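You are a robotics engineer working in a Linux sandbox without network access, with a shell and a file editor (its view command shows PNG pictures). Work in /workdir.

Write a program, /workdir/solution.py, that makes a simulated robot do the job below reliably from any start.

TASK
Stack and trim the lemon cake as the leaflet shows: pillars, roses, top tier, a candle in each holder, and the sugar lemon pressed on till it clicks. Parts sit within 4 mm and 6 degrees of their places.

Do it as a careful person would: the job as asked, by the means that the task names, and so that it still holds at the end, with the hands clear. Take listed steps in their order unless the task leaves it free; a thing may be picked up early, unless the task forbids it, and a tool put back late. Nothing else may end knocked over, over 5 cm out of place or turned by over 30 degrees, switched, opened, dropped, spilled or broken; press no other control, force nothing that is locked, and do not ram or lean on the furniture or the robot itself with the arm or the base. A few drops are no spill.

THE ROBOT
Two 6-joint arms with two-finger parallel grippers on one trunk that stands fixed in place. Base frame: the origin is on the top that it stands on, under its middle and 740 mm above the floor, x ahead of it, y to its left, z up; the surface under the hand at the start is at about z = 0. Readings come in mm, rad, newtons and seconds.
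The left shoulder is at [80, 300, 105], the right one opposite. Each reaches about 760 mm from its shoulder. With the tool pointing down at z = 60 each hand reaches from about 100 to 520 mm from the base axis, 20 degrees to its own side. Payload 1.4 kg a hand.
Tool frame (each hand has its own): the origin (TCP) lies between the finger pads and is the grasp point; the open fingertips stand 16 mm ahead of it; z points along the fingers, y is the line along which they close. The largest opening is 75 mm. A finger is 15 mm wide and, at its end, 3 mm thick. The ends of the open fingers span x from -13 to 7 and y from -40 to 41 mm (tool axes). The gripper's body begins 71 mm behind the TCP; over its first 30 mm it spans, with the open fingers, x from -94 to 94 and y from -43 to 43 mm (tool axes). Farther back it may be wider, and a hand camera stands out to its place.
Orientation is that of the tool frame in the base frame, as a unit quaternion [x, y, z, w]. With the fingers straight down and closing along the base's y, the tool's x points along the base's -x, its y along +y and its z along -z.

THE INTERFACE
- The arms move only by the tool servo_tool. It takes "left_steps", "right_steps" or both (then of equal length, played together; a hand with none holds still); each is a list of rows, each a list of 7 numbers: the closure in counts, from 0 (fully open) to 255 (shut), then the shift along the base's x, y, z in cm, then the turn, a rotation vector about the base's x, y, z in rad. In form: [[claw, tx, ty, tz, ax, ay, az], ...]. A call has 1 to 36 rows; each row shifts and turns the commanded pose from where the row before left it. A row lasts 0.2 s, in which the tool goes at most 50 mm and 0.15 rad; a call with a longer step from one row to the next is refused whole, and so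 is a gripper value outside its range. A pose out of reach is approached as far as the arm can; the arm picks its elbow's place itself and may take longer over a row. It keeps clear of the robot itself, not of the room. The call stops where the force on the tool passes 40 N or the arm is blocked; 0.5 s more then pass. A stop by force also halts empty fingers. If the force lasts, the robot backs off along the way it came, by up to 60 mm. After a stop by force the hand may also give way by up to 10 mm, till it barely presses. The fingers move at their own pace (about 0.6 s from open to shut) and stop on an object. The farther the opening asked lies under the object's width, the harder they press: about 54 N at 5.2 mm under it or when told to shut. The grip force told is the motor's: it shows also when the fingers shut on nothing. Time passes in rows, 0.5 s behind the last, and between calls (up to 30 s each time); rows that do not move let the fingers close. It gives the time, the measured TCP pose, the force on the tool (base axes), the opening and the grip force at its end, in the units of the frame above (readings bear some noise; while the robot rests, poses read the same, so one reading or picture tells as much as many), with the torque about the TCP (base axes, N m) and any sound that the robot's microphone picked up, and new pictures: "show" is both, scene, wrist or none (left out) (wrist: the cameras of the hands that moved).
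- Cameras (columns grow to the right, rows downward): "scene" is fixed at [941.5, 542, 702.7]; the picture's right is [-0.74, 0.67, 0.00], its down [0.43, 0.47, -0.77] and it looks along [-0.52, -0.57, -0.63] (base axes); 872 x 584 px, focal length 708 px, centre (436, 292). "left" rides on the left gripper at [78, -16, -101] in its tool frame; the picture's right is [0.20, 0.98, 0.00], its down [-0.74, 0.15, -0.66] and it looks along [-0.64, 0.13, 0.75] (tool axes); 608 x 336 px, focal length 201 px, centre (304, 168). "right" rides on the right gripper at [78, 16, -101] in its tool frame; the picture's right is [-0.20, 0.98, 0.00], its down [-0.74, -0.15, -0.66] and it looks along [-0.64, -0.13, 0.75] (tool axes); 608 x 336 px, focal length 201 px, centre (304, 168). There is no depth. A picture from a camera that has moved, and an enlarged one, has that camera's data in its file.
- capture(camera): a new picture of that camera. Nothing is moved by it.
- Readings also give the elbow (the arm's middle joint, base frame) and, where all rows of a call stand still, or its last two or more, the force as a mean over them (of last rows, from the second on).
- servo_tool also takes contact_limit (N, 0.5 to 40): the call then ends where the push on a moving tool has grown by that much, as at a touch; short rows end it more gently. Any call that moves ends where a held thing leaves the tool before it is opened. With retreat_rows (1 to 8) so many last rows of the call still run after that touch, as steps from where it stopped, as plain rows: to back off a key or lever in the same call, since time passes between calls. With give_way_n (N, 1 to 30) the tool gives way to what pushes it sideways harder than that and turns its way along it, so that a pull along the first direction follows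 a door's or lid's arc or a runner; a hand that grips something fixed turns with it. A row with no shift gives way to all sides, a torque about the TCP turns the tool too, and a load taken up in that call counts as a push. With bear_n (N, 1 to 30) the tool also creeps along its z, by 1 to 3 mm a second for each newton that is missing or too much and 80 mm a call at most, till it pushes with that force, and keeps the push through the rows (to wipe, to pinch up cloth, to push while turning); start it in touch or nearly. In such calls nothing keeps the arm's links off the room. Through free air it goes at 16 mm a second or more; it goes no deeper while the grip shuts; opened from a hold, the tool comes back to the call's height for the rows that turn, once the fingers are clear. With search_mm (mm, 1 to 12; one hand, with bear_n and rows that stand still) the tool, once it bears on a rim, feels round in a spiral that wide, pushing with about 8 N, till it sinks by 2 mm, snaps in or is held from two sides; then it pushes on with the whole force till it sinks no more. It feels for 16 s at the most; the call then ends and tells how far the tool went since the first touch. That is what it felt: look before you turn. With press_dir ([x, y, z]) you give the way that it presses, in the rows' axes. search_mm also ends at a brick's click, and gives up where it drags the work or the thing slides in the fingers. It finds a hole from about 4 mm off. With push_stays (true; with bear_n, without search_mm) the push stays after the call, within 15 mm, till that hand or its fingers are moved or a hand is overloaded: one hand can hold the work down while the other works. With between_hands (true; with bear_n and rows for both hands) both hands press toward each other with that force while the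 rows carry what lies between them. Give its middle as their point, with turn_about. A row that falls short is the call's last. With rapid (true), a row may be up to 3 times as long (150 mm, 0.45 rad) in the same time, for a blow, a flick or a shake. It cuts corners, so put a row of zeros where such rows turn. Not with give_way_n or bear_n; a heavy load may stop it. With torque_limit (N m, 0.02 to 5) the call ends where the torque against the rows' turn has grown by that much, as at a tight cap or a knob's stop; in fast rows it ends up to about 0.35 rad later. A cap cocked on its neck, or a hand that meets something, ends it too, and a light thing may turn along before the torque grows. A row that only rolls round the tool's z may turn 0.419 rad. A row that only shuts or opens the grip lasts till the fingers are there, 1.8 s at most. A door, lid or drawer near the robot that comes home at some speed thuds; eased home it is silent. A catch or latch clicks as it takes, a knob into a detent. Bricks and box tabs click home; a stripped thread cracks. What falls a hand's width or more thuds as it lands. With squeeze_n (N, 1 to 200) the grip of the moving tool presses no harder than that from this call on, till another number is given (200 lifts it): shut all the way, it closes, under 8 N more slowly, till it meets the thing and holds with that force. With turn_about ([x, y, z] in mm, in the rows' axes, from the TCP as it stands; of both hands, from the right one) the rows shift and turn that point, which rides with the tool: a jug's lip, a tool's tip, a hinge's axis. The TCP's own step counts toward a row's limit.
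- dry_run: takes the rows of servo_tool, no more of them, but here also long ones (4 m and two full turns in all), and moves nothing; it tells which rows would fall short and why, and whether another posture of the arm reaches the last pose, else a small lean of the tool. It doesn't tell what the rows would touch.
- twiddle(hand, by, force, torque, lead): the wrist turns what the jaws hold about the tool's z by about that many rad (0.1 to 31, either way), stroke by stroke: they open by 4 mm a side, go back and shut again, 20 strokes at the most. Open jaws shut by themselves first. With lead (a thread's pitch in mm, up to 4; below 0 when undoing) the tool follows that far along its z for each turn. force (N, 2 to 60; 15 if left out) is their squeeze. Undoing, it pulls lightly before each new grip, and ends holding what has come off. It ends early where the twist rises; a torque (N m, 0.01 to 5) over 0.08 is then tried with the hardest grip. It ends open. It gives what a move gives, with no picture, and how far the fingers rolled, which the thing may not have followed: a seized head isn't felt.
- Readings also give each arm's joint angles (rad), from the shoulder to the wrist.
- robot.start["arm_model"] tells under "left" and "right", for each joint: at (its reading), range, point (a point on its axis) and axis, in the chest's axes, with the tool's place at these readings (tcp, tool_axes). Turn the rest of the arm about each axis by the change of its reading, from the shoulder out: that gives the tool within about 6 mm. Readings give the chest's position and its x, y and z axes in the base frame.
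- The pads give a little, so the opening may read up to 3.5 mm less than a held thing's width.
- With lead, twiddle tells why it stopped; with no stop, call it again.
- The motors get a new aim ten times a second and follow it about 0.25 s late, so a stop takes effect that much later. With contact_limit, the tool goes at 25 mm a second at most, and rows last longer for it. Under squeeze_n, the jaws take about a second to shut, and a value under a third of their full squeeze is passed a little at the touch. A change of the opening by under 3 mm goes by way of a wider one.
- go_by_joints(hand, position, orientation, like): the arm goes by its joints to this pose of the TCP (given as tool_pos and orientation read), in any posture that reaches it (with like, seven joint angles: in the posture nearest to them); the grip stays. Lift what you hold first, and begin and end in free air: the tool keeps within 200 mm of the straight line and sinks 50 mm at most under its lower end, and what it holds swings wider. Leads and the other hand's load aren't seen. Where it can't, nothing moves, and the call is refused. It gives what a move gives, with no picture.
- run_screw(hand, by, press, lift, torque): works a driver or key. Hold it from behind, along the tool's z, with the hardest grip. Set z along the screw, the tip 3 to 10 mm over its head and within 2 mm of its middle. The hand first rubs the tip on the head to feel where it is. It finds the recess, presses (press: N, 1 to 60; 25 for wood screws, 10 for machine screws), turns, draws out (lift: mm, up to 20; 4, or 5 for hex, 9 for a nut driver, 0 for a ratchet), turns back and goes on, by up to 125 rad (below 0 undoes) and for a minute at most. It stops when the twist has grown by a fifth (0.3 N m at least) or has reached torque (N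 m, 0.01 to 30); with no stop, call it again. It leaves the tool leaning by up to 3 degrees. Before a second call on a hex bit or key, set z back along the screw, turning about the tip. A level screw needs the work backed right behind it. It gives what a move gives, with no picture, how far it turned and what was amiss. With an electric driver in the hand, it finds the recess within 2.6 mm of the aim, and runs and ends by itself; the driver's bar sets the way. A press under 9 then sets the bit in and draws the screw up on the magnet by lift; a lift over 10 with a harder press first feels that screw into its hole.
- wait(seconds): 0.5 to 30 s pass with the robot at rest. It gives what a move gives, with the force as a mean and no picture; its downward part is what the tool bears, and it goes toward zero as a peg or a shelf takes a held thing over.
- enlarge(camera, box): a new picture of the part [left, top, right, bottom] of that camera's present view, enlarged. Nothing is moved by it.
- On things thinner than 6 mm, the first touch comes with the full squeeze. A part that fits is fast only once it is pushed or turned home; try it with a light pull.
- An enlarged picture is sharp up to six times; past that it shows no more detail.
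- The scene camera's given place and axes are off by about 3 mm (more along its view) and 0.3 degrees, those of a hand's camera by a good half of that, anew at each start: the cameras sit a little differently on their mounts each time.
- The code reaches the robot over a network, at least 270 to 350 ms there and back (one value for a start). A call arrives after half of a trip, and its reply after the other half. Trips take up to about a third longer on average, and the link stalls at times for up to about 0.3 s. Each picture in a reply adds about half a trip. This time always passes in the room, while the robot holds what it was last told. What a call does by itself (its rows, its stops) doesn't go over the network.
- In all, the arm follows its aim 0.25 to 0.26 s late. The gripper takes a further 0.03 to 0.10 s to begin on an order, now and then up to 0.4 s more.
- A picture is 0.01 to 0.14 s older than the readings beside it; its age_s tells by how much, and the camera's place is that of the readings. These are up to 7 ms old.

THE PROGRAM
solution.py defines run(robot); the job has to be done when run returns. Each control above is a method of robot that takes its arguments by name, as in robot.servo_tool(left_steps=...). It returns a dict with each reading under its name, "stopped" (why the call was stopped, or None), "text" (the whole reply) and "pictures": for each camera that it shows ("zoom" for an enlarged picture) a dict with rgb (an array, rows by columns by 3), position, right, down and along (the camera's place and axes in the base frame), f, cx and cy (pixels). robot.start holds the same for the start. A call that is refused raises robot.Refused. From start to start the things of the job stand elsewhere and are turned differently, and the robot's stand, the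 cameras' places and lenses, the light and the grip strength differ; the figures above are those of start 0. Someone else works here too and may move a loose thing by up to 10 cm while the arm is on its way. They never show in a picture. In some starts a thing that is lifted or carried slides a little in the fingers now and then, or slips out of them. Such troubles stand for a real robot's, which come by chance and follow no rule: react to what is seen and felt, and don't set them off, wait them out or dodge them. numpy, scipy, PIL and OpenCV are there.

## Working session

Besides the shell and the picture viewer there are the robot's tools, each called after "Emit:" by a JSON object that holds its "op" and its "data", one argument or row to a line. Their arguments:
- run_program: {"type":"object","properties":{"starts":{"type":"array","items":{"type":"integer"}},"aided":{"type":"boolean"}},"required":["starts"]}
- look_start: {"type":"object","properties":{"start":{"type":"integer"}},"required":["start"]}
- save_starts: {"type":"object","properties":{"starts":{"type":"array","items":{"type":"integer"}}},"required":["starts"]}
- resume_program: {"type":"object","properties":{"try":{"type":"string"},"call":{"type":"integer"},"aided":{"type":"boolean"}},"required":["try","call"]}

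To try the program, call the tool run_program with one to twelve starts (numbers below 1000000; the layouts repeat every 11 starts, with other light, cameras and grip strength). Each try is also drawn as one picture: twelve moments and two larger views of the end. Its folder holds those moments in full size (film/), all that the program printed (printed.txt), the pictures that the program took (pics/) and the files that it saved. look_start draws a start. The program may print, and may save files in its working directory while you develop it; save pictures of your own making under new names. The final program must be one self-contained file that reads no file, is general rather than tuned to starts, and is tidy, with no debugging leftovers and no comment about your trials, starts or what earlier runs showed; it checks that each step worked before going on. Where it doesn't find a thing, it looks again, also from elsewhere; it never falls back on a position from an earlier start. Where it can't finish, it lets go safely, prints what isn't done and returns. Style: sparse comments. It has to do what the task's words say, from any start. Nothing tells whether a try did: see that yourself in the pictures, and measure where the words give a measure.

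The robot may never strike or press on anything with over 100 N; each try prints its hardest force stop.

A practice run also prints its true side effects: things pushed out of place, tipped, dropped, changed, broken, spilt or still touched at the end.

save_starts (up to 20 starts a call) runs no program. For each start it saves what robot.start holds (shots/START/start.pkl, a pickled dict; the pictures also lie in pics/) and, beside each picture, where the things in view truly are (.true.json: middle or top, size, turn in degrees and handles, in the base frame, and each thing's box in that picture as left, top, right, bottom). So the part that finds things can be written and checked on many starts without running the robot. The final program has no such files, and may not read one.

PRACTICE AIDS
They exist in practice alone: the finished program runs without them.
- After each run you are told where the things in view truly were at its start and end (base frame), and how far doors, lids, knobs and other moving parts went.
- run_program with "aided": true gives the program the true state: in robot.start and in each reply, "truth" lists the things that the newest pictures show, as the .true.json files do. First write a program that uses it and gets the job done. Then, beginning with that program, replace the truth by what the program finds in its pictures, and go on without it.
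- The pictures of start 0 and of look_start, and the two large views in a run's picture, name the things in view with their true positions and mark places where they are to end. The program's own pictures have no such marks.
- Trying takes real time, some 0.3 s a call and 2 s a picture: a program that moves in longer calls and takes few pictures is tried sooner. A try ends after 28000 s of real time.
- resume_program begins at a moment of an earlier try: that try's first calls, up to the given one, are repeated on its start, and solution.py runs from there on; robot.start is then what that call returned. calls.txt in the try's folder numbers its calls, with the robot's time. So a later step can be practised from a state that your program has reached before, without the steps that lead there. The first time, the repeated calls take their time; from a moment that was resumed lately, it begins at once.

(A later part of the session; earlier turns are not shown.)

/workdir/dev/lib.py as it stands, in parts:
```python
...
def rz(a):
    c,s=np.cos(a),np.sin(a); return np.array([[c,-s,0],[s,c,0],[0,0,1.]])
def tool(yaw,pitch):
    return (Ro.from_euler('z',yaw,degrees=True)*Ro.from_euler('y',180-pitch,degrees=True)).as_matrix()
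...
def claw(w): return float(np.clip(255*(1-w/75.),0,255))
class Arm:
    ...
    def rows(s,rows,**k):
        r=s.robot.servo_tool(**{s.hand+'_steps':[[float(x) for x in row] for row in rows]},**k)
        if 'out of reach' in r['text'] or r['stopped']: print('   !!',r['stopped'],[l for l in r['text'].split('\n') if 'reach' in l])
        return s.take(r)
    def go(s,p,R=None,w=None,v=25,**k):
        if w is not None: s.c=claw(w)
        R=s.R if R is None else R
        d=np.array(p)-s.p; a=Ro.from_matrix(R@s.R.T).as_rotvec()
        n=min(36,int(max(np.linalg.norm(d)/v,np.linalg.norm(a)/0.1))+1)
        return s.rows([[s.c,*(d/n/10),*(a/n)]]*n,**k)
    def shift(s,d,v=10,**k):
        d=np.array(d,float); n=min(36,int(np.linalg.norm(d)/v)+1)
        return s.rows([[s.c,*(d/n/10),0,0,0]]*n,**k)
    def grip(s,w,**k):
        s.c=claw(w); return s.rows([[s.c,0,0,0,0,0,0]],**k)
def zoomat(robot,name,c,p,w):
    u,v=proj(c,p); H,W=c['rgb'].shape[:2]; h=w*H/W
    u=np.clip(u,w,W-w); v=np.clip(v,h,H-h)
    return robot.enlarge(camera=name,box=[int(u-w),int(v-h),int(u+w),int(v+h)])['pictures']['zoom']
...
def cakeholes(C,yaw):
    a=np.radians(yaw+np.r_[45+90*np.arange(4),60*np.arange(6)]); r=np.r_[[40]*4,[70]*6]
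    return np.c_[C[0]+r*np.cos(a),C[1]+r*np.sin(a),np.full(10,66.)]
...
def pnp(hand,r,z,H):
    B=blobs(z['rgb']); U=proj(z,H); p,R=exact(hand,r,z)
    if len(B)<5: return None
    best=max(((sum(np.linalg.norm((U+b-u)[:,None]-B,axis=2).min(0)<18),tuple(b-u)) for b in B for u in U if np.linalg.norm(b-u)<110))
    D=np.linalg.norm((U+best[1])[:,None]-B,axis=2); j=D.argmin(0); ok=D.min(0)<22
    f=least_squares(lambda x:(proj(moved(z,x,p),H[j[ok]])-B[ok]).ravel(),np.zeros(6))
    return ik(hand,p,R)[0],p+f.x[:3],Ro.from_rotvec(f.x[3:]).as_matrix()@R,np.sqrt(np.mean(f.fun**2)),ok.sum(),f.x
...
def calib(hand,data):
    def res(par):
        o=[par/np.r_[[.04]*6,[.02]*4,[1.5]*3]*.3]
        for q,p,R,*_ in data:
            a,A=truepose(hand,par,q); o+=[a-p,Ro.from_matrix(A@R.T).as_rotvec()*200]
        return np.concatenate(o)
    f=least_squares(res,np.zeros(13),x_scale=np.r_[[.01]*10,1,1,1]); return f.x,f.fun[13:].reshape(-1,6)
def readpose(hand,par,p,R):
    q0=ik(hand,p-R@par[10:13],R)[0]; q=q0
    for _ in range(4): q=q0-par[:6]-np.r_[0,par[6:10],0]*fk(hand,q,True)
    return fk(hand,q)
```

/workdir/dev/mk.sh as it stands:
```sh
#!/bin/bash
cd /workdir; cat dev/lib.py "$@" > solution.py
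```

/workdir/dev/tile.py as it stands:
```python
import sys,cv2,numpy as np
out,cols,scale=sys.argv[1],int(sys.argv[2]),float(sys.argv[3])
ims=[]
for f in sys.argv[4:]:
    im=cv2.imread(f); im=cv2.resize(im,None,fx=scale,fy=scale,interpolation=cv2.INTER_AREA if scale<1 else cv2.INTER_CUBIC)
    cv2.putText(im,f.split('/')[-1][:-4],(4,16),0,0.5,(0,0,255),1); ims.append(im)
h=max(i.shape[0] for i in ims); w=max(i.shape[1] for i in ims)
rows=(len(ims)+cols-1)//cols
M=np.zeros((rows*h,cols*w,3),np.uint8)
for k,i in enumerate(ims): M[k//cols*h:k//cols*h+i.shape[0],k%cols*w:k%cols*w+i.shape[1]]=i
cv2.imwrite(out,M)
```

Emit:
{"op": "run_program", "data": {
  "starts": [2],
  "aided": true
}}

```text
start 2: the program ran to its end; ended at 129 s after 115 calls; force stops 0; side effects: none; picture: runs/006_start2/film.png
truly, at the start (base frame, mm): bottom cake tier middle [397.0, 141.0, 33.0], turned 87.0 degrees; cake pillar middle [400.0, -131.0, 49.0], turned 105.0 degrees; cake pillar middle [386.0, -78.0, 49.0], turned 105.0 degrees; cake pillar middle [342.0, -146.0, 49.0], turned 105.0 degrees; cake pillar middle [328.0, -93.0, 49.0], turned 105.0 degrees; sugar rose middle [467.0, 341.0, 25.0], turned 80.0 degrees; sugar rose middle [479.0, 410.0, 25.0], turned 80.0 degrees; sugar rose middle [491.0, 479.0, 25.0], turned 80.0 degrees; sugar rose middle [418.0, 349.0, 25.0], turned 80.0 degrees; sugar rose middle [430.0, 418.0, 25.0], turned 80.0 degrees; sugar rose middle [441.0, 487.0, 25.0], turned 80.0 degrees; top cake tier middle [437.0, -230.0, 82.0], turned 105.0 degrees; candle holder middle [364.0, 346.0, 22.0], turned 80.0 degrees; cake candle middle [314.0, 354.0, 38.0], turned 80.0 degrees; candle holder middle [373.0, 400.0, 22.0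], turned 80.0 degrees; cake candle middle [323.0, 408.0, 38.0], turned 80.0 degrees
truly, at the end (base frame, mm): bottom cake tier middle [397.0, 141.0, 33.0], turned 87.0 degrees; cake pillar middle [400.0, -131.0, 49.0], turned 105.0 degrees; cake pillar middle [386.0, -78.0, 49.0], turned 105.0 degrees; cake pillar middle [342.0, -146.0, 49.0], turned 105.0 degrees; cake pillar middle [328.0, -93.0, 49.0], turned 105.0 degrees; sugar rose middle [467.0, 342.0, 25.0], turned 80.0 degrees; sugar rose middle [479.0, 410.0, 25.0], turned 80.0 degrees; sugar rose middle [491.0, 479.0, 25.0], turned 80.0 degrees; sugar rose middle [418.0, 349.0, 25.0], turned 80.0 degrees; sugar rose middle [430.0, 418.0, 25.0], turned 80.0 degrees; sugar rose middle [441.0, 487.0, 25.0], turned 80.0 degrees; top cake tier middle [437.0, -230.0, 82.0], turned 105.0 degrees; candle holder middle [364.0, 347.0, 22.0], turned 78.0 degrees; cake candle middle [315.0, 354.0, 38.0], turned 80.0 degrees; candle holder middle [373.0, 400.0, 22.0], turned 80.0 degrees; cake candle middle [323.0, 409.0, 38.0], turned 80.0 degrees
 0.05  0.03 -0.21]
[-0.52 -0.94  0.28] [ 0.05 -0.02 -0.15]
[-0.08 -0.29  0.48] [ 0.08  0.02 -0.07]
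[-0.44 -0.85  0.46] [ 0.09 -0.06 -0.12]
[-0.62 -0.89  0.57] [ 0.01 -0.04 -0.2 ]
[-0.35 -0.78  0.59] [ 0.03 -0.01 -0.2 ]
[-0.23 -0.92  0.66] [ 0.02  0.   -0.2 ]
[-0.37 -0.94  0.39] [ 0.04 -0.02 -0.17]
[-0.38 -0.63  0.55] [ 0.03 -0.04 -0.15]
at [467.0, 341.0, 120] [ 0.06 -0.63  0.32] [ 1.1 -1.1  0.1] 36.7
at [467.0, 341.0, 67] [ 0.2  -0.09 -1.09] [-1.6  0.5  0.4] 36.7
at [467.0, 341.0, 37] [-0.19  0.33 -0.81] [-1.   0.  -1.1] 36.7
time: 70.7
left_tool_pos: [462.7, 341.6, 39.2]
left_orientation: [-0.077, 0.939, 0.002, 0.336]
left_ft_force: [-0.3, -0.5, -0.3]
left_mean force: [-0.24, -0.35, 0.26]
left_moment: [-0.02, 0.01, 0.0]
left_grip_width: 21.9
left_finger_force: 21.7
left_joint angles: [-0.115, 0.155, 0.0, 2.121, 0.18, 1.553, 0.054]
left_elbow: [119.6, 308.3, 367.3]
right_tool_pos: [396.8, -296.4, 121.9]
right_orientati
lifted [ 1.   0.5 -0.3] 21.9 22.2
down [-0.3  0.5 -0.3] 21.9 None
at [467.0, 341.0, 120] [-0.24  0.47 -7.08] [ 0.9 -0.5 -1.4] 36.7
at [364.0, 346.0, 120] [2.2  0.28 5.02] [1.1 0.4 1.2] 27.4
at [364.0, 346.0, 66] [ 0.52  0.6  -0.09] [ 0.1  0.4 -0.3] 27.4
at [364.0, 346.0, 36] [ 0.18  0.07 -0.67] [0.4 1.1 1. ] 27.4
time: 94.6
left_tool_pos: [356.6, 345.1, 37.3]
left_orientation: [-0.078, 0.94, 0.004, 0.331]
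left_ft_force: [0.3, -0.2, 0.6]
left_mean force: [0.42, -0.03, 0.26]
left_moment: [-0.02, 0.03, -0.05]
left_grip_width: 15.1
left_finger_force: 20.9
left_joint angles: [-0.182, -0.241, 0.0, 2.499, 0.211, 1.515, 0.003]
left_elbow: [17.9, 292.5, 361.9]
right_tool_pos: [396.8, -296.4, 121.9]
right_orientatio
lifted [ 0.6  0.2 -1.1] 15.1 21.1
down [-1.2 -0.8  0.5] 15.1 None
at [364.0, 346.0, 120] [ 0.9   0.78 -5.48] [ 0.  -0.4 -1.6] 28.1
at [314.0, 354.0, 120] [ 2.19 -0.48  4.66] [ 0.2 -1.2  0.4] 21.6
at [314.0, 354.0, 86] [-1.34 -0.04 -0.02] [-0.9 -0.2  0.2] 21.6
at [314.0, 354.0, 56] [-0.44 -0.53 -0.45] [-0.3 -0.2 -0.5] 21.6
time: 118.2
left_tool_pos: [308.9, 353.4, 57.6]
left_orientation: [-0.08, 0.941, 0.003, 0.33]
left_ft_force: [0.0, -0.2, 0.1]
left_mean force: [-0.23, 0.14, 0.07]
left_moment: [-0.02, 0.0, 0.01]
left_grip_width: 7.1
left_finger_force: 26.3
left_joint angles: [-0.274, -0.483, 0.0, 2.557, 0.403, 1.459, -0.065]
left_elbow: [-40.6, 272.5, 337.6]
right_tool_pos: [396.8, -296.4, 121.9]
right_orientation
lifted [ 1.5  0.7 -0.3] 7.1 26.3
down [0.4 0.6 0.2] 7.1 None
at [314.0, 354.0, 120] [-0.01 -0.48 -3.04] [-1.4  0.5  0.3] 22.1
```

```bash
cd /workdir; R=$(ls -d runs/* | tail -1); echo $R; grep -v '^right_\|^chest\|^left_\(or\|mom\|joint\|elb\)' $R/printed.txt
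```

```text
runs/006_start2
7 0.05 [ 0.74 -1.48  3.21] [ 1.2  -1.92 -4.09] [-0.16  0.16  1.49  1.09 -0.15  0.33]
5 0.07 [ 0.42 -1.92  0.99] [ 0.44 -1.03 -4.04] [-0.44  0.47  1.05  1.36  0.   -0.01]
9 0.12 [ 0.02 -1.42  3.17] [ 1.38 -1.65 -3.89] [-0.44 -0.    1.89  0.73  0.   -0.  ]
5 0.12 [ 0.37 -5.    2.68] [ 0.63 -2.92 -4.  ] [-0.4   0.21  1.52  1.04 -0.38  0.75]
6 0.1 [-2.15 -1.13  2.42] [ 1.13  0.06 -3.91] [-0.49  0.18  1.55  1.01  0.35 -0.68]
9 0.1 [-2.22 -2.46  4.77] [ 2.61 -2.24 -3.41] [-0.48 -0.45  2.36  0.36  0.04 -0.03]
6 0.1 [-0.48 -3.01  1.7 ] [ 0.8  -1.29 -4.33] [-0.45  0.3   1.45  1.04 -0.   -0.01]
6 0.08 [-0.6  -3.05  1.79] [ 0.81 -1.28 -4.31] [-0.44  0.3   1.45  1.05 -0.   -0.01]
6 0.09 [-0.42 -3.17  1.71] [ 0.78 -1.26 -4.33] [-0.44  0.3   1.45  1.05 -0.   -0.  ]
6 0.09 [ 0.36 -1.45  1.81] [ 0.73 -1.21 -4.17] [-0.44  0.3   1.45  1.05 -0.   -0.  ]
6 0.09 [ 0.41 -1.21  1.75] [ 0.76 -1.28 -4.09] [-0.45  0.31  1.44  1.05 -0.   -0.01]
6 0.08 [ 0.44 -1.5   1.7 ] [ 0.77 -1.23 -4.15] [-0.44  0.31  1.43  1.04 -0.   -0.01]
6 0.11 [-0.   -2.18  1.47] [ 0.74 -1.25 -4.23] [-0.44  0.33  1.42  1.05 -0.   -0.01]
6 0.12 [ 0.38 -1.61  1.48] [ 0.72 -1.17 -4.19] [-0.44  0.33  1.42  1.05 -0.   -0.01]
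6 0.08 [ 0.55 -1.54  1.4 ] [ 0.78 -1.19 -4.11] [-0.45  0.32  1.44  1.05 -0.   -0.01]
6 0.08 [ 0.28 -1.63  1.38] [ 0.77 -1.22 -4.11] [-0.45  0.31  1.43  1.06 -0.   -0.01]
6 0.11 [ 0.15 -1.49  1.32] [ 0.78 -1.23 -4.11] [-0.45  0.31  1.41  1.07 -0.   -0.01]
6 0.09 [ 0.29 -1.48  1.59] [ 0.76 -1.21 -4.14] [-0.45  0.31  1.42  1.07 -0.   -0.01]
6 0.13 [ 0.31 -1.79  1.44] [ 0.76 -1.19 -4.16] [-0.45  0.31  1.44  1.05 -0.   -0.01]
[-0.61 -1.58  0.32 -0.72 -0.08  3.91  1.25  0.56  2.55 -1.93] [-0.88 -0.75  0.41]
[[-0.02 -1.1  -0.55  0.15  0.79 -0.26]
 [-0.19 -0.75  0.51  0.46  0.02 -1.24]
 [-0.36 -0.39 -0.04 -0.26 -0.04 -0.48]
 [-0.23  1.17  0.04 -1.04  1.13  0.01]
 [ 0.5  -0.36  0.23  0.93 -0.92 -0.46]
 [ 1.23  1.47 -0.46 -1.71 -0.3   0.9 ]
 [ 0.38  0.62  0.33  0.09  0.15  0.1 ]]
[0.53 0.65 0.23] [0.01 0.03 0.  ]
[0.38 0.76 0.3 ] [0.04 0.02 0.02]
[-0.41 -0.96  0.21] [ 0.08 -0.03 -0.13]
[-0.49 -1.2   0.25] [ 0.05  0.03 -0.21]
[-0.52 -0.94  0.28] [ 0.05 -0.02 -0.15]
[-0.08 -0.29  0.48] [ 0.08  0.02 -0.07]
[-0.44 -0.85  0.46] [ 0.09 -0.06 -0.12]
[-0.62 -0.89  0.57] [ 0.01 -0.04 -0.2 ]
[-0.35 -0.78  0.59] [ 0.03 -0.01 -0.2 ]
[-0.23 -0.92  0.66] [ 0.02  0.   -0.2 ]
[-0.37 -0.94  0.39] [ 0.04 -0.02 -0.17]
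[-0.38 -0.63  0.55] [ 0.03 -0.04 -0.15]
at [467.0, 341.0, 120] [ 0.06 -0.63  0.32] [ 1.1 -1.1  0.1] 36.7
at [467.0, 341.0, 67] [ 0.2  -0.09 -1.09] [-1.6  0.5  0.4] 36.7
at [467.0, 341.0, 37] [-0.19  0.33 -0.81] [-1.   0.  -1.1] 36.7
time: 70.7
left_tool_pos: [462.7, 341.6, 39.2]
left_ft_force: [-0.3, -0.5, -0.3]
left_mean force: [-0.24, -0.35, 0.26]
left_grip_width: 21.9
left_finger_force: 21.7
lifted [ 1.   0.5 -0.3] 21.9 22.2
down [-0.3  0.5 -0.3] 21.9 None
at [467.0, 341.0, 120] [-0.24  0.47 -7.08] [ 0.9 -0.5 -1.4] 36.7
at [364.0, 346.0, 120] [2.2  0.28 5.02] [1.1 0.4 1.2] 27.4
at [364.0, 346.0, 66] [ 0.52  0.6  -0.09] [ 0.1  0.4 -0.3] 27.4
at [364.0, 346.0, 36] [ 0.18  0.07 -0.67] [0.4 1.1 1. ] 27.4
time: 94.6
left_tool_pos: [356.6, 345.1, 37.3]
left_ft_force: [0.3, -0.2, 0.6]
left_mean force: [0.42, -0.03, 0.26]
left_grip_width: 15.1
left_finger_force: 20.9
lifted [ 0.6  0.2 -1.1] 15.1 21.1
down [-1.2 -0.8  0.5] 15.1 None
at [364.0, 346.0, 120] [ 0.9   0.78 -5.48] [ 0.  -0.4 -1.6] 28.1
at [314.0, 354.0, 120] [ 2.19 -0.48  4.66] [ 0.2 -1.2  0.4] 21.6
at [314.0, 354.0, 86] [-1.34 -0.04 -0.02] [-0.9 -0.2  0.2] 21.6
at [314.0, 354.0, 56] [-0.44 -0.53 -0.45] [-0.3 -0.2 -0.5] 21.6
time: 118.2
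left_tool_pos: [308.9, 353.4, 57.6]
left_ft_force: [0.0, -0.2, 0.1]
left_mean force: [-0.23, 0.14, 0.07]
left_grip_width: 7.1
left_finger_force: 26.3
lifted [ 1.5  0.7 -0.3] 7.1 26.3
down [0.4 0.6 0.2] 7.1 None
at [314.0, 354.0, 120] [-0.01 -0.48 -3.04] [-1.4  0.5  0.3] 22.1
```

```bash
cd /workdir
R=runs/006_start2; Z=($(ls $R/pics/*zoom.png | tail -24)); python3 dev/tile.py v/a.png 3 1 ${Z[0]} ${Z[2]} ${Z[6]} ${Z[8]} ${Z[10]} ${Z[14]} ${Z[16]} ${Z[18]} ${Z[22]};  python3 dev/tile.py v/b.png 3 0.6 ${Z[5]} ${Z[13]} ${Z[21]} ${Z[7]} ${Z[15]} ${Z[23]}
```

```text
(no output)
```

View /workdir/v/a.png

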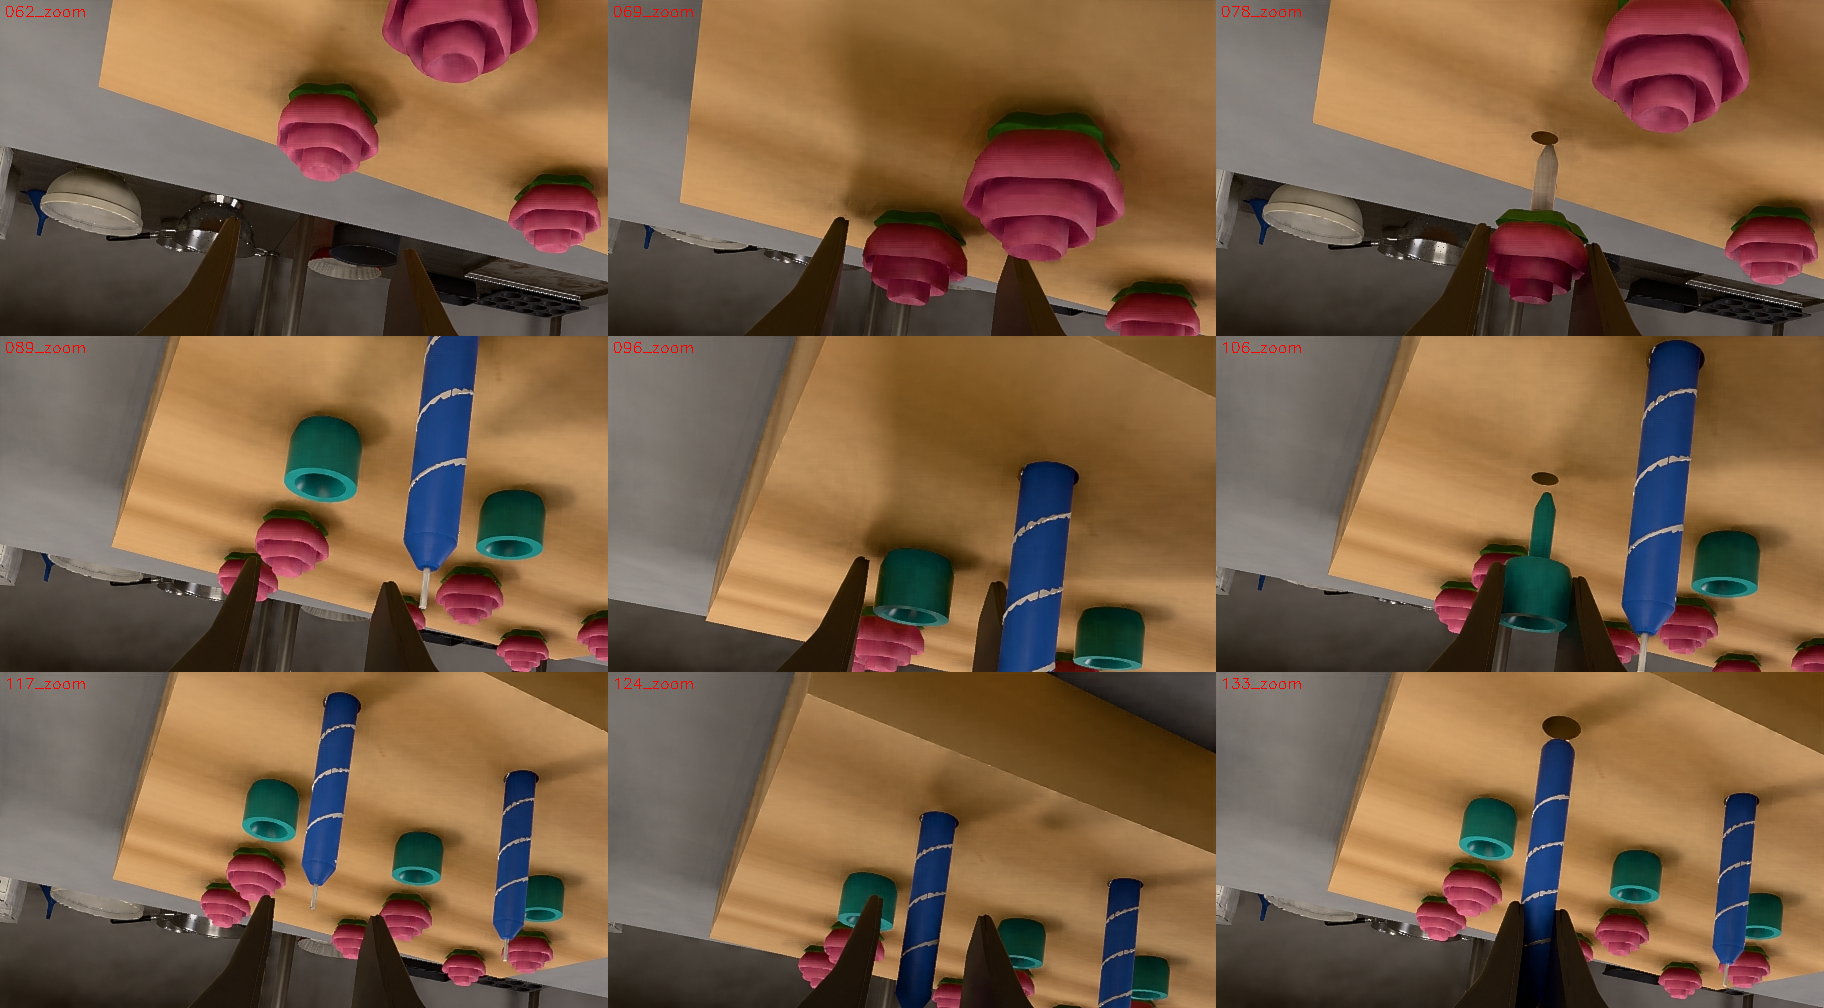

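View /workdir/v/b.png

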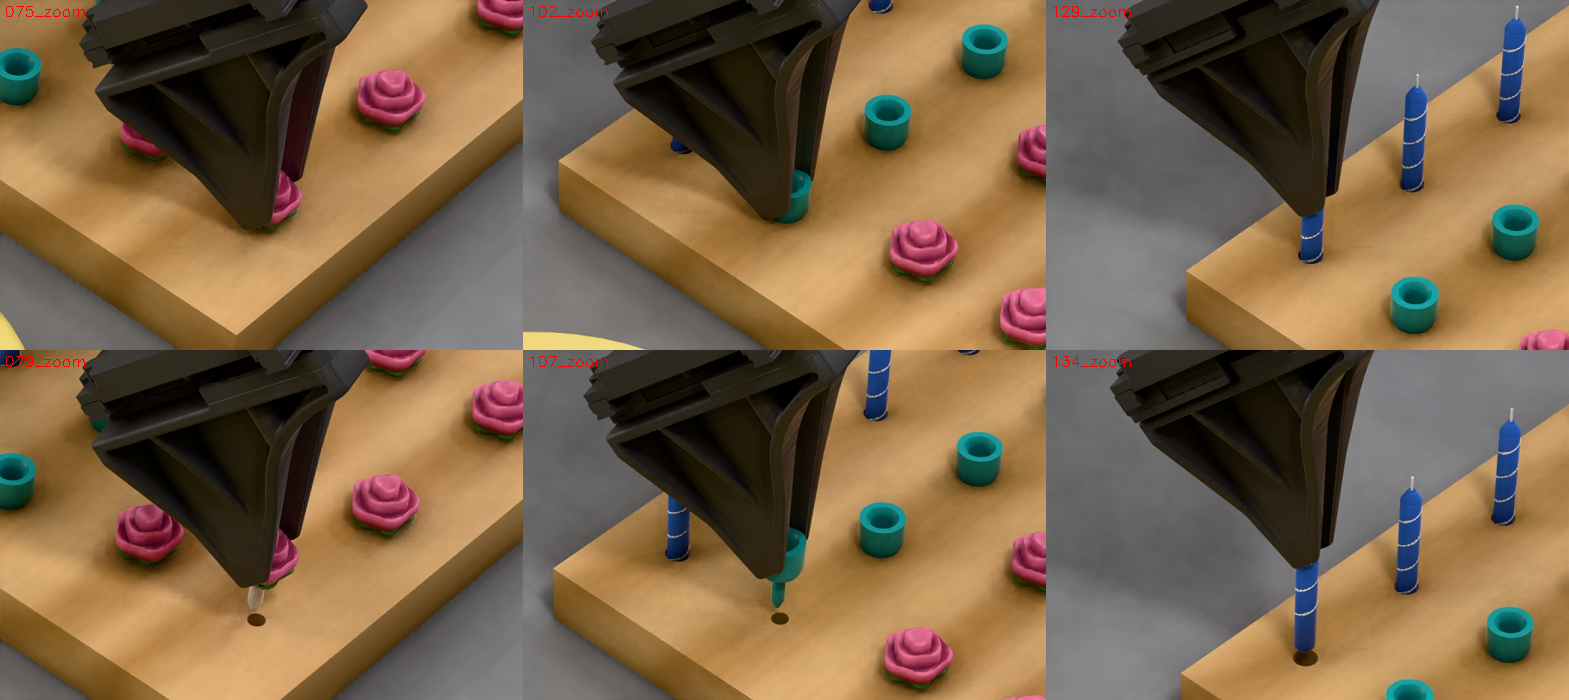

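```bash
cd /workdir; cat > dev/e4.py <<'E'
import time
class Timed:
    def __init__(s,r): s._r=r; s.start=r.start; s.Refused=r.Refused; s.log=[]
    def __getattr__(s,n):
        def f(**k):
            t=time.time(); r=getattr(s._r,n)(**k); s.log.append((n,len(k.get('right_steps',[])),len(r.get('pictures') or {}),round(time.time()-t,2))); return r
        return f
def run(robot):
    robot=Timed(robot); h='right'
    A=Arm(robot,h); sc=robot.start['pictures']['scene']; H=cakeholes((489,-43),73); C=[489,-43,66]
    A.shift([0,0,50],v=25)
    A.go([420,-200,190],tool(20,30),w=30)
    data=[]
    def fix():
        r=A.r; z=zoomat(robot,h,r['pictures'][h],C,125); d=pnp(h,r,z,H)
        if d: data.append(d); print(d[4],round(d[3],2),d[5][:3],np.degrees(d[5][3:]),d[0])
    for P,yaw,pitch in [((450,-130,180),30,30),((470,-50,130),25,45),((470,-70,150),65,35),((470,-70,150),0,40)]:
        A.go(P,tool(yaw,pitch),show='wrist'); fix()
    par,res=calib(h,data); print(np.degrees(par[:10]),par[10:]); print(res)
    def goto(G,R,dz,n=2,**k):
        p,Q=readpose(h,par,np.array(G)-dz*R[:,2],R)
        for i in range(n): r=A.go(p,Q,**(k if i==n-1 else {}))
        print('at',np.round(G,1),A.p-p,A.F,A.width); return r
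    def pics(G,box=(170,10,440,160)):
        robot.enlarge(camera=h,box=list(box)); zoomat(robot,'scene',sc,G,60)
    def say(r): print('   ',[l for l in r['text'].split('\n') if not l.startswith(('left','chest','right_joint','right_elbow','right_orient'))])
    T={t['name']:t for t in robot.start['truth'][::-1]}
    x,y,_=T['cake pillar']['centre']; x,y,_=[t for t in robot.start['truth'] if t['name']=='cake pillar'][1]['centre']; R=tool(20,45)
    A.c=claw(34); goto([x,y,160],R,4,1); goto([x,y,78],R,4,3); say(A.grip(0,squeeze_n=30)); A.shift([0,0,40],v=5); pics([x,y,80])
    hx,hy,_=min(H[:4],key=lambda p:np.hypot(p[0]-60,p[1]+300)); A.shift([0,0,30]); goto([hx,hy,78-7+66+5],R,4,3); pics([hx,hy,90])
    say(A.shift([0,0,-37],v=5)); A.grip(34); A.shift([0,0,50])
    x,y,_=T['top cake tier']['centre']; R=tool(-10,60)
    goto([x,y+60,180],R,6,1); goto([x,y,160],R,6,1); pics([x,y,90]); goto([x,y,107],R,6,3); say(A.grip(0,squeeze_n=200)); p0=A.p; say(A.shift([0,0,50],v=5)); pics([x,y,140],(130,0,480,200))
    say(A.shift([0,0,-50],v=5)); A.grip(42); A.shift([0,0,60])
    yaw=np.radians(T['top cake tier']['yaw']-92); L=np.array([x,y])+rz(yaw)[:2,:2]@[54,130]; R=tool(10,45)
    goto([*L,150],R,4,1); goto([*L,85],R,4,1); pics([*L,55]); goto([*L,56],R,4,2); say(A.grip(0,squeeze_n=40)); say(A.shift([0,0,110],v=10)); pics([*L,165])
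    R=tool(-10,45); goto([x,y,165],R,4,1); goto([x,y,127+19+4],R,4,3); pics([x,y,130])
    for k in range(7):
        say(A.shift([0,0,-4],v=4))
    pics([x,y,130])
    say(A.rows([[255,0,0,0,0,0,0]]*10,bear_n=20,press_dir=[0,0,-1])); pics([x,y,130])
    A.grip(42); A.shift([0,0,60]); pics([x,y,130])
    print(robot.log)
E
dev/mk.sh dev/e4.py
```

```text
(no output)
```

Emit:
{"op": "run_program", "data": {
  "starts": [4],
  "aided": true
}}

```text
start 4: the program ran to its end; ended at 99 s after 73 calls; force stops 0; side effects: none; picture: runs/007_start4/film.png
truly, at the start (base frame, mm): bottom cake tier middle [489.0, -43.0, 33.0], turned 73.0 degrees; cake pillar middle [427.0, -294.0, 49.0], turned 101.0 degrees; cake pillar middle [417.0, -240.0, 49.0], turned 101.0 degrees; cake pillar middle [368.0, -306.0, 49.0], turned 101.0 degrees; cake pillar middle [358.0, -252.0, 49.0], turned 101.0 degrees; sugar rose middle [539.0, 196.0, 25.0], turned 101.0 degrees; sugar rose middle [526.0, 265.0, 25.0], turned 101.0 degrees; sugar rose middle [513.0, 334.0, 25.0], turned 101.0 degrees; sugar rose middle [490.0, 187.0, 25.0], turned 101.0 degrees; sugar rose middle [477.0, 256.0, 25.0], turned 101.0 degrees; sugar rose middle [464.0, 325.0, 25.0], turned 101.0 degrees; top cake tier middle [456.0, -396.0, 82.0], turned 101.0 degrees; candle holder middle [440.0, 165.0, 22.0], turned 101.0 degrees; cake candle middle [391.0, 156.0, 38.0], turned 101.0 degrees; candle holder middle [430.0, 219.0, 22.0], turned 101.0 degrees; cake candle middle [380.0, 210.0, 38.0], turned 101.0 degrees
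truly, at the end (base frame, mm): bottom cake tier middle [489.0, -43.0, 33.0], turned 73.0 degrees; cake pillar middle [427.0, -294.0, 49.0], turned 101.0 degrees; cake pillar middle [454.0, -61.0, 79.0], turned 98.0 degrees; cake pillar middle [368.0, -306.0, 49.0], turned 101.0 degrees; cake pillar middle [358.0, -252.0, 49.0], turned 103.0 degrees; sugar rose middle [539.0, 196.0, 25.0], turned 101.0 degrees; sugar rose middle [526.0, 265.0, 25.0], turned 101.0 degrees; sugar rose middle [513.0, 334.0, 25.0], turned 101.0 degrees; sugar rose middle [490.0, 187.0, 25.0], turned 101.0 degrees; sugar rose middle [477.0, 256.0, 25.0], turned 101.0 degrees; sugar rose middle [464.0, 325.0, 25.0], turned 101.0 degrees; top cake tier middle [454.0, -386.0, 82.0], turned 101.0 degrees; candle holder middle [440.0, 165.0, 22.0], turned 101.0 degrees; cake candle middle [391.0, 156.0, 38.0], turned 101.0 degrees; candle holder middle [430.0, 219.0, 22.0], turned 101.0 degrees; cake candle middle [380.0, 210.0, 38.0], turned 101.0 degrees
'right_tool_pos: [461.3, -389.7, 143.8]', 'right_ft_force: [0.3, -0.6, 2.6]', 'right_moment: [0.03, 0.05, 0.03]', 'right_grip_width: 0.0', 'right_finger_force: 42.5', "right joints allow a turn about the tool's z of: [2.094, -2.094]"]
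    ['time: 92.8', 'right_tool_pos: [485.7, -395.6, 125.2]', 'right_ft_force: [0.1, 0.5, 6.3]', 'right_mean force: [-0.37, 0.1, 6.51]', 'right_moment: [0.03, 0.19, -0.01]', 'right_grip_width: 0.0', 'right_finger_force: 43.3', "right joints allow a turn about the tool's z of: [2.094, -2.094]"]
[('servo_tool', 3, 0, 1.21), ('servo_tool', 7, 0, 2.24), ('servo_tool', 4, 1, 2.5), ('enlarge', 0, 1, 1.27), ('servo_tool', 4, 1, 2.27), ('enlarge', 0, 1, 0.98), ('servo_tool', 8, 1, 3.38), ('enlarge', 0, 1, 1.23), ('servo_tool', 12, 1, 4.28), ('enlarge', 0, 1, 1.17), ('servo_tool', 7, 0, 2.83), ('servo_tool', 4, 0, 2.2), ('servo_tool', 1, 0, 1.02), ('servo_tool', 1, 0, 0.93), ('servo_tool', 1, 0, 2.31), ('servo_tool', 9, 0, 5.86), ('enlarge', 0, 1, 1.36), ('enlarge', 0, 1, 1.99), ('servo_tool', 4, 0, 2.85), ('servo_tool', 8, 0, 4.57), ('servo_tool', 1, 0, 1.64), ('servo_tool', 1, 0, 1.47), ('enlarge', 0, 1, 1.27), ('enlarge', 0, 1, 2.02), ('servo_tool', 8, 0, 4.76), ('servo_tool', 1, 0, 1.64), ('servo_tool', 6, 0, 1.91), ('servo_tool', 12, 0, 3.91), ('servo_tool', 3, 0, 1.41), ('enlarge', 0, 1, 1.32), ('enlarge', 0, 1, 1.73), ('servo_tool', 3, 0, 1.44), ('servo_tool', 1, 0, 1.02), ('servo_tool', 1, 0, 1.0), ('servo_tool', 1, 0, 1.58), ('servo_tool', 11, 0, 5.36), ('enlarge', 0, 1, 1.24), ('enlarge', 0, 1, 1.89), ('servo_tool', 11, 0, 4.84), ('servo_tool', 1, 0, 2.62), ('servo_tool', 7, 0, 2.17), ('servo_tool', 6, 0, 2.0), ('servo_tool', 3, 0, 2.27), ('enlarge', 0, 1, 1.24), ('enlarge', 0, 1, 1.7), ('servo_tool', 2, 0, 1.7), ('servo_tool', 2, 0, 2.16), ('servo_tool', 1, 0, 4.66), ('servo_tool', 12, 0, 4.82), ('enlarge', 0, 1, 1.6), ('enlarge', 0, 1, 1.62), ('servo_tool', 6, 0, 2.01), ('servo_tool', 1, 0, 1.02), ('servo_tool', 1, 0, 0.94), ('servo_tool', 1, 0, 1.74), ('enlarge', 0, 1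, 1.01), ('enlarge', 0, 1, 1.53), ('servo_tool', 2, 0, 1.17), ('servo_tool', 2, 0, 1.07), ('servo_tool', 2, 0, 1.13), ('servo_tool', 2, 0, 2.21), ('servo_tool', 2, 0, 1.96), ('servo_tool', 2, 0, 2.01), ('servo_tool', 2, 0, 2.11), ('enlarge', 0, 1, 1.79), ('enlarge', 0, 1, 2.51), ('servo_tool', 10, 0, 5.63), ('enlarge', 0, 1, 1.42), ('enlarge', 0, 1, 2.11), ('servo_tool', 1, 0, 2.85), ('servo_tool', 7, 0, 4.33), ('enlarge', 0, 1, 1.1), ('enlarge', 0, 1, 1.85)]
```

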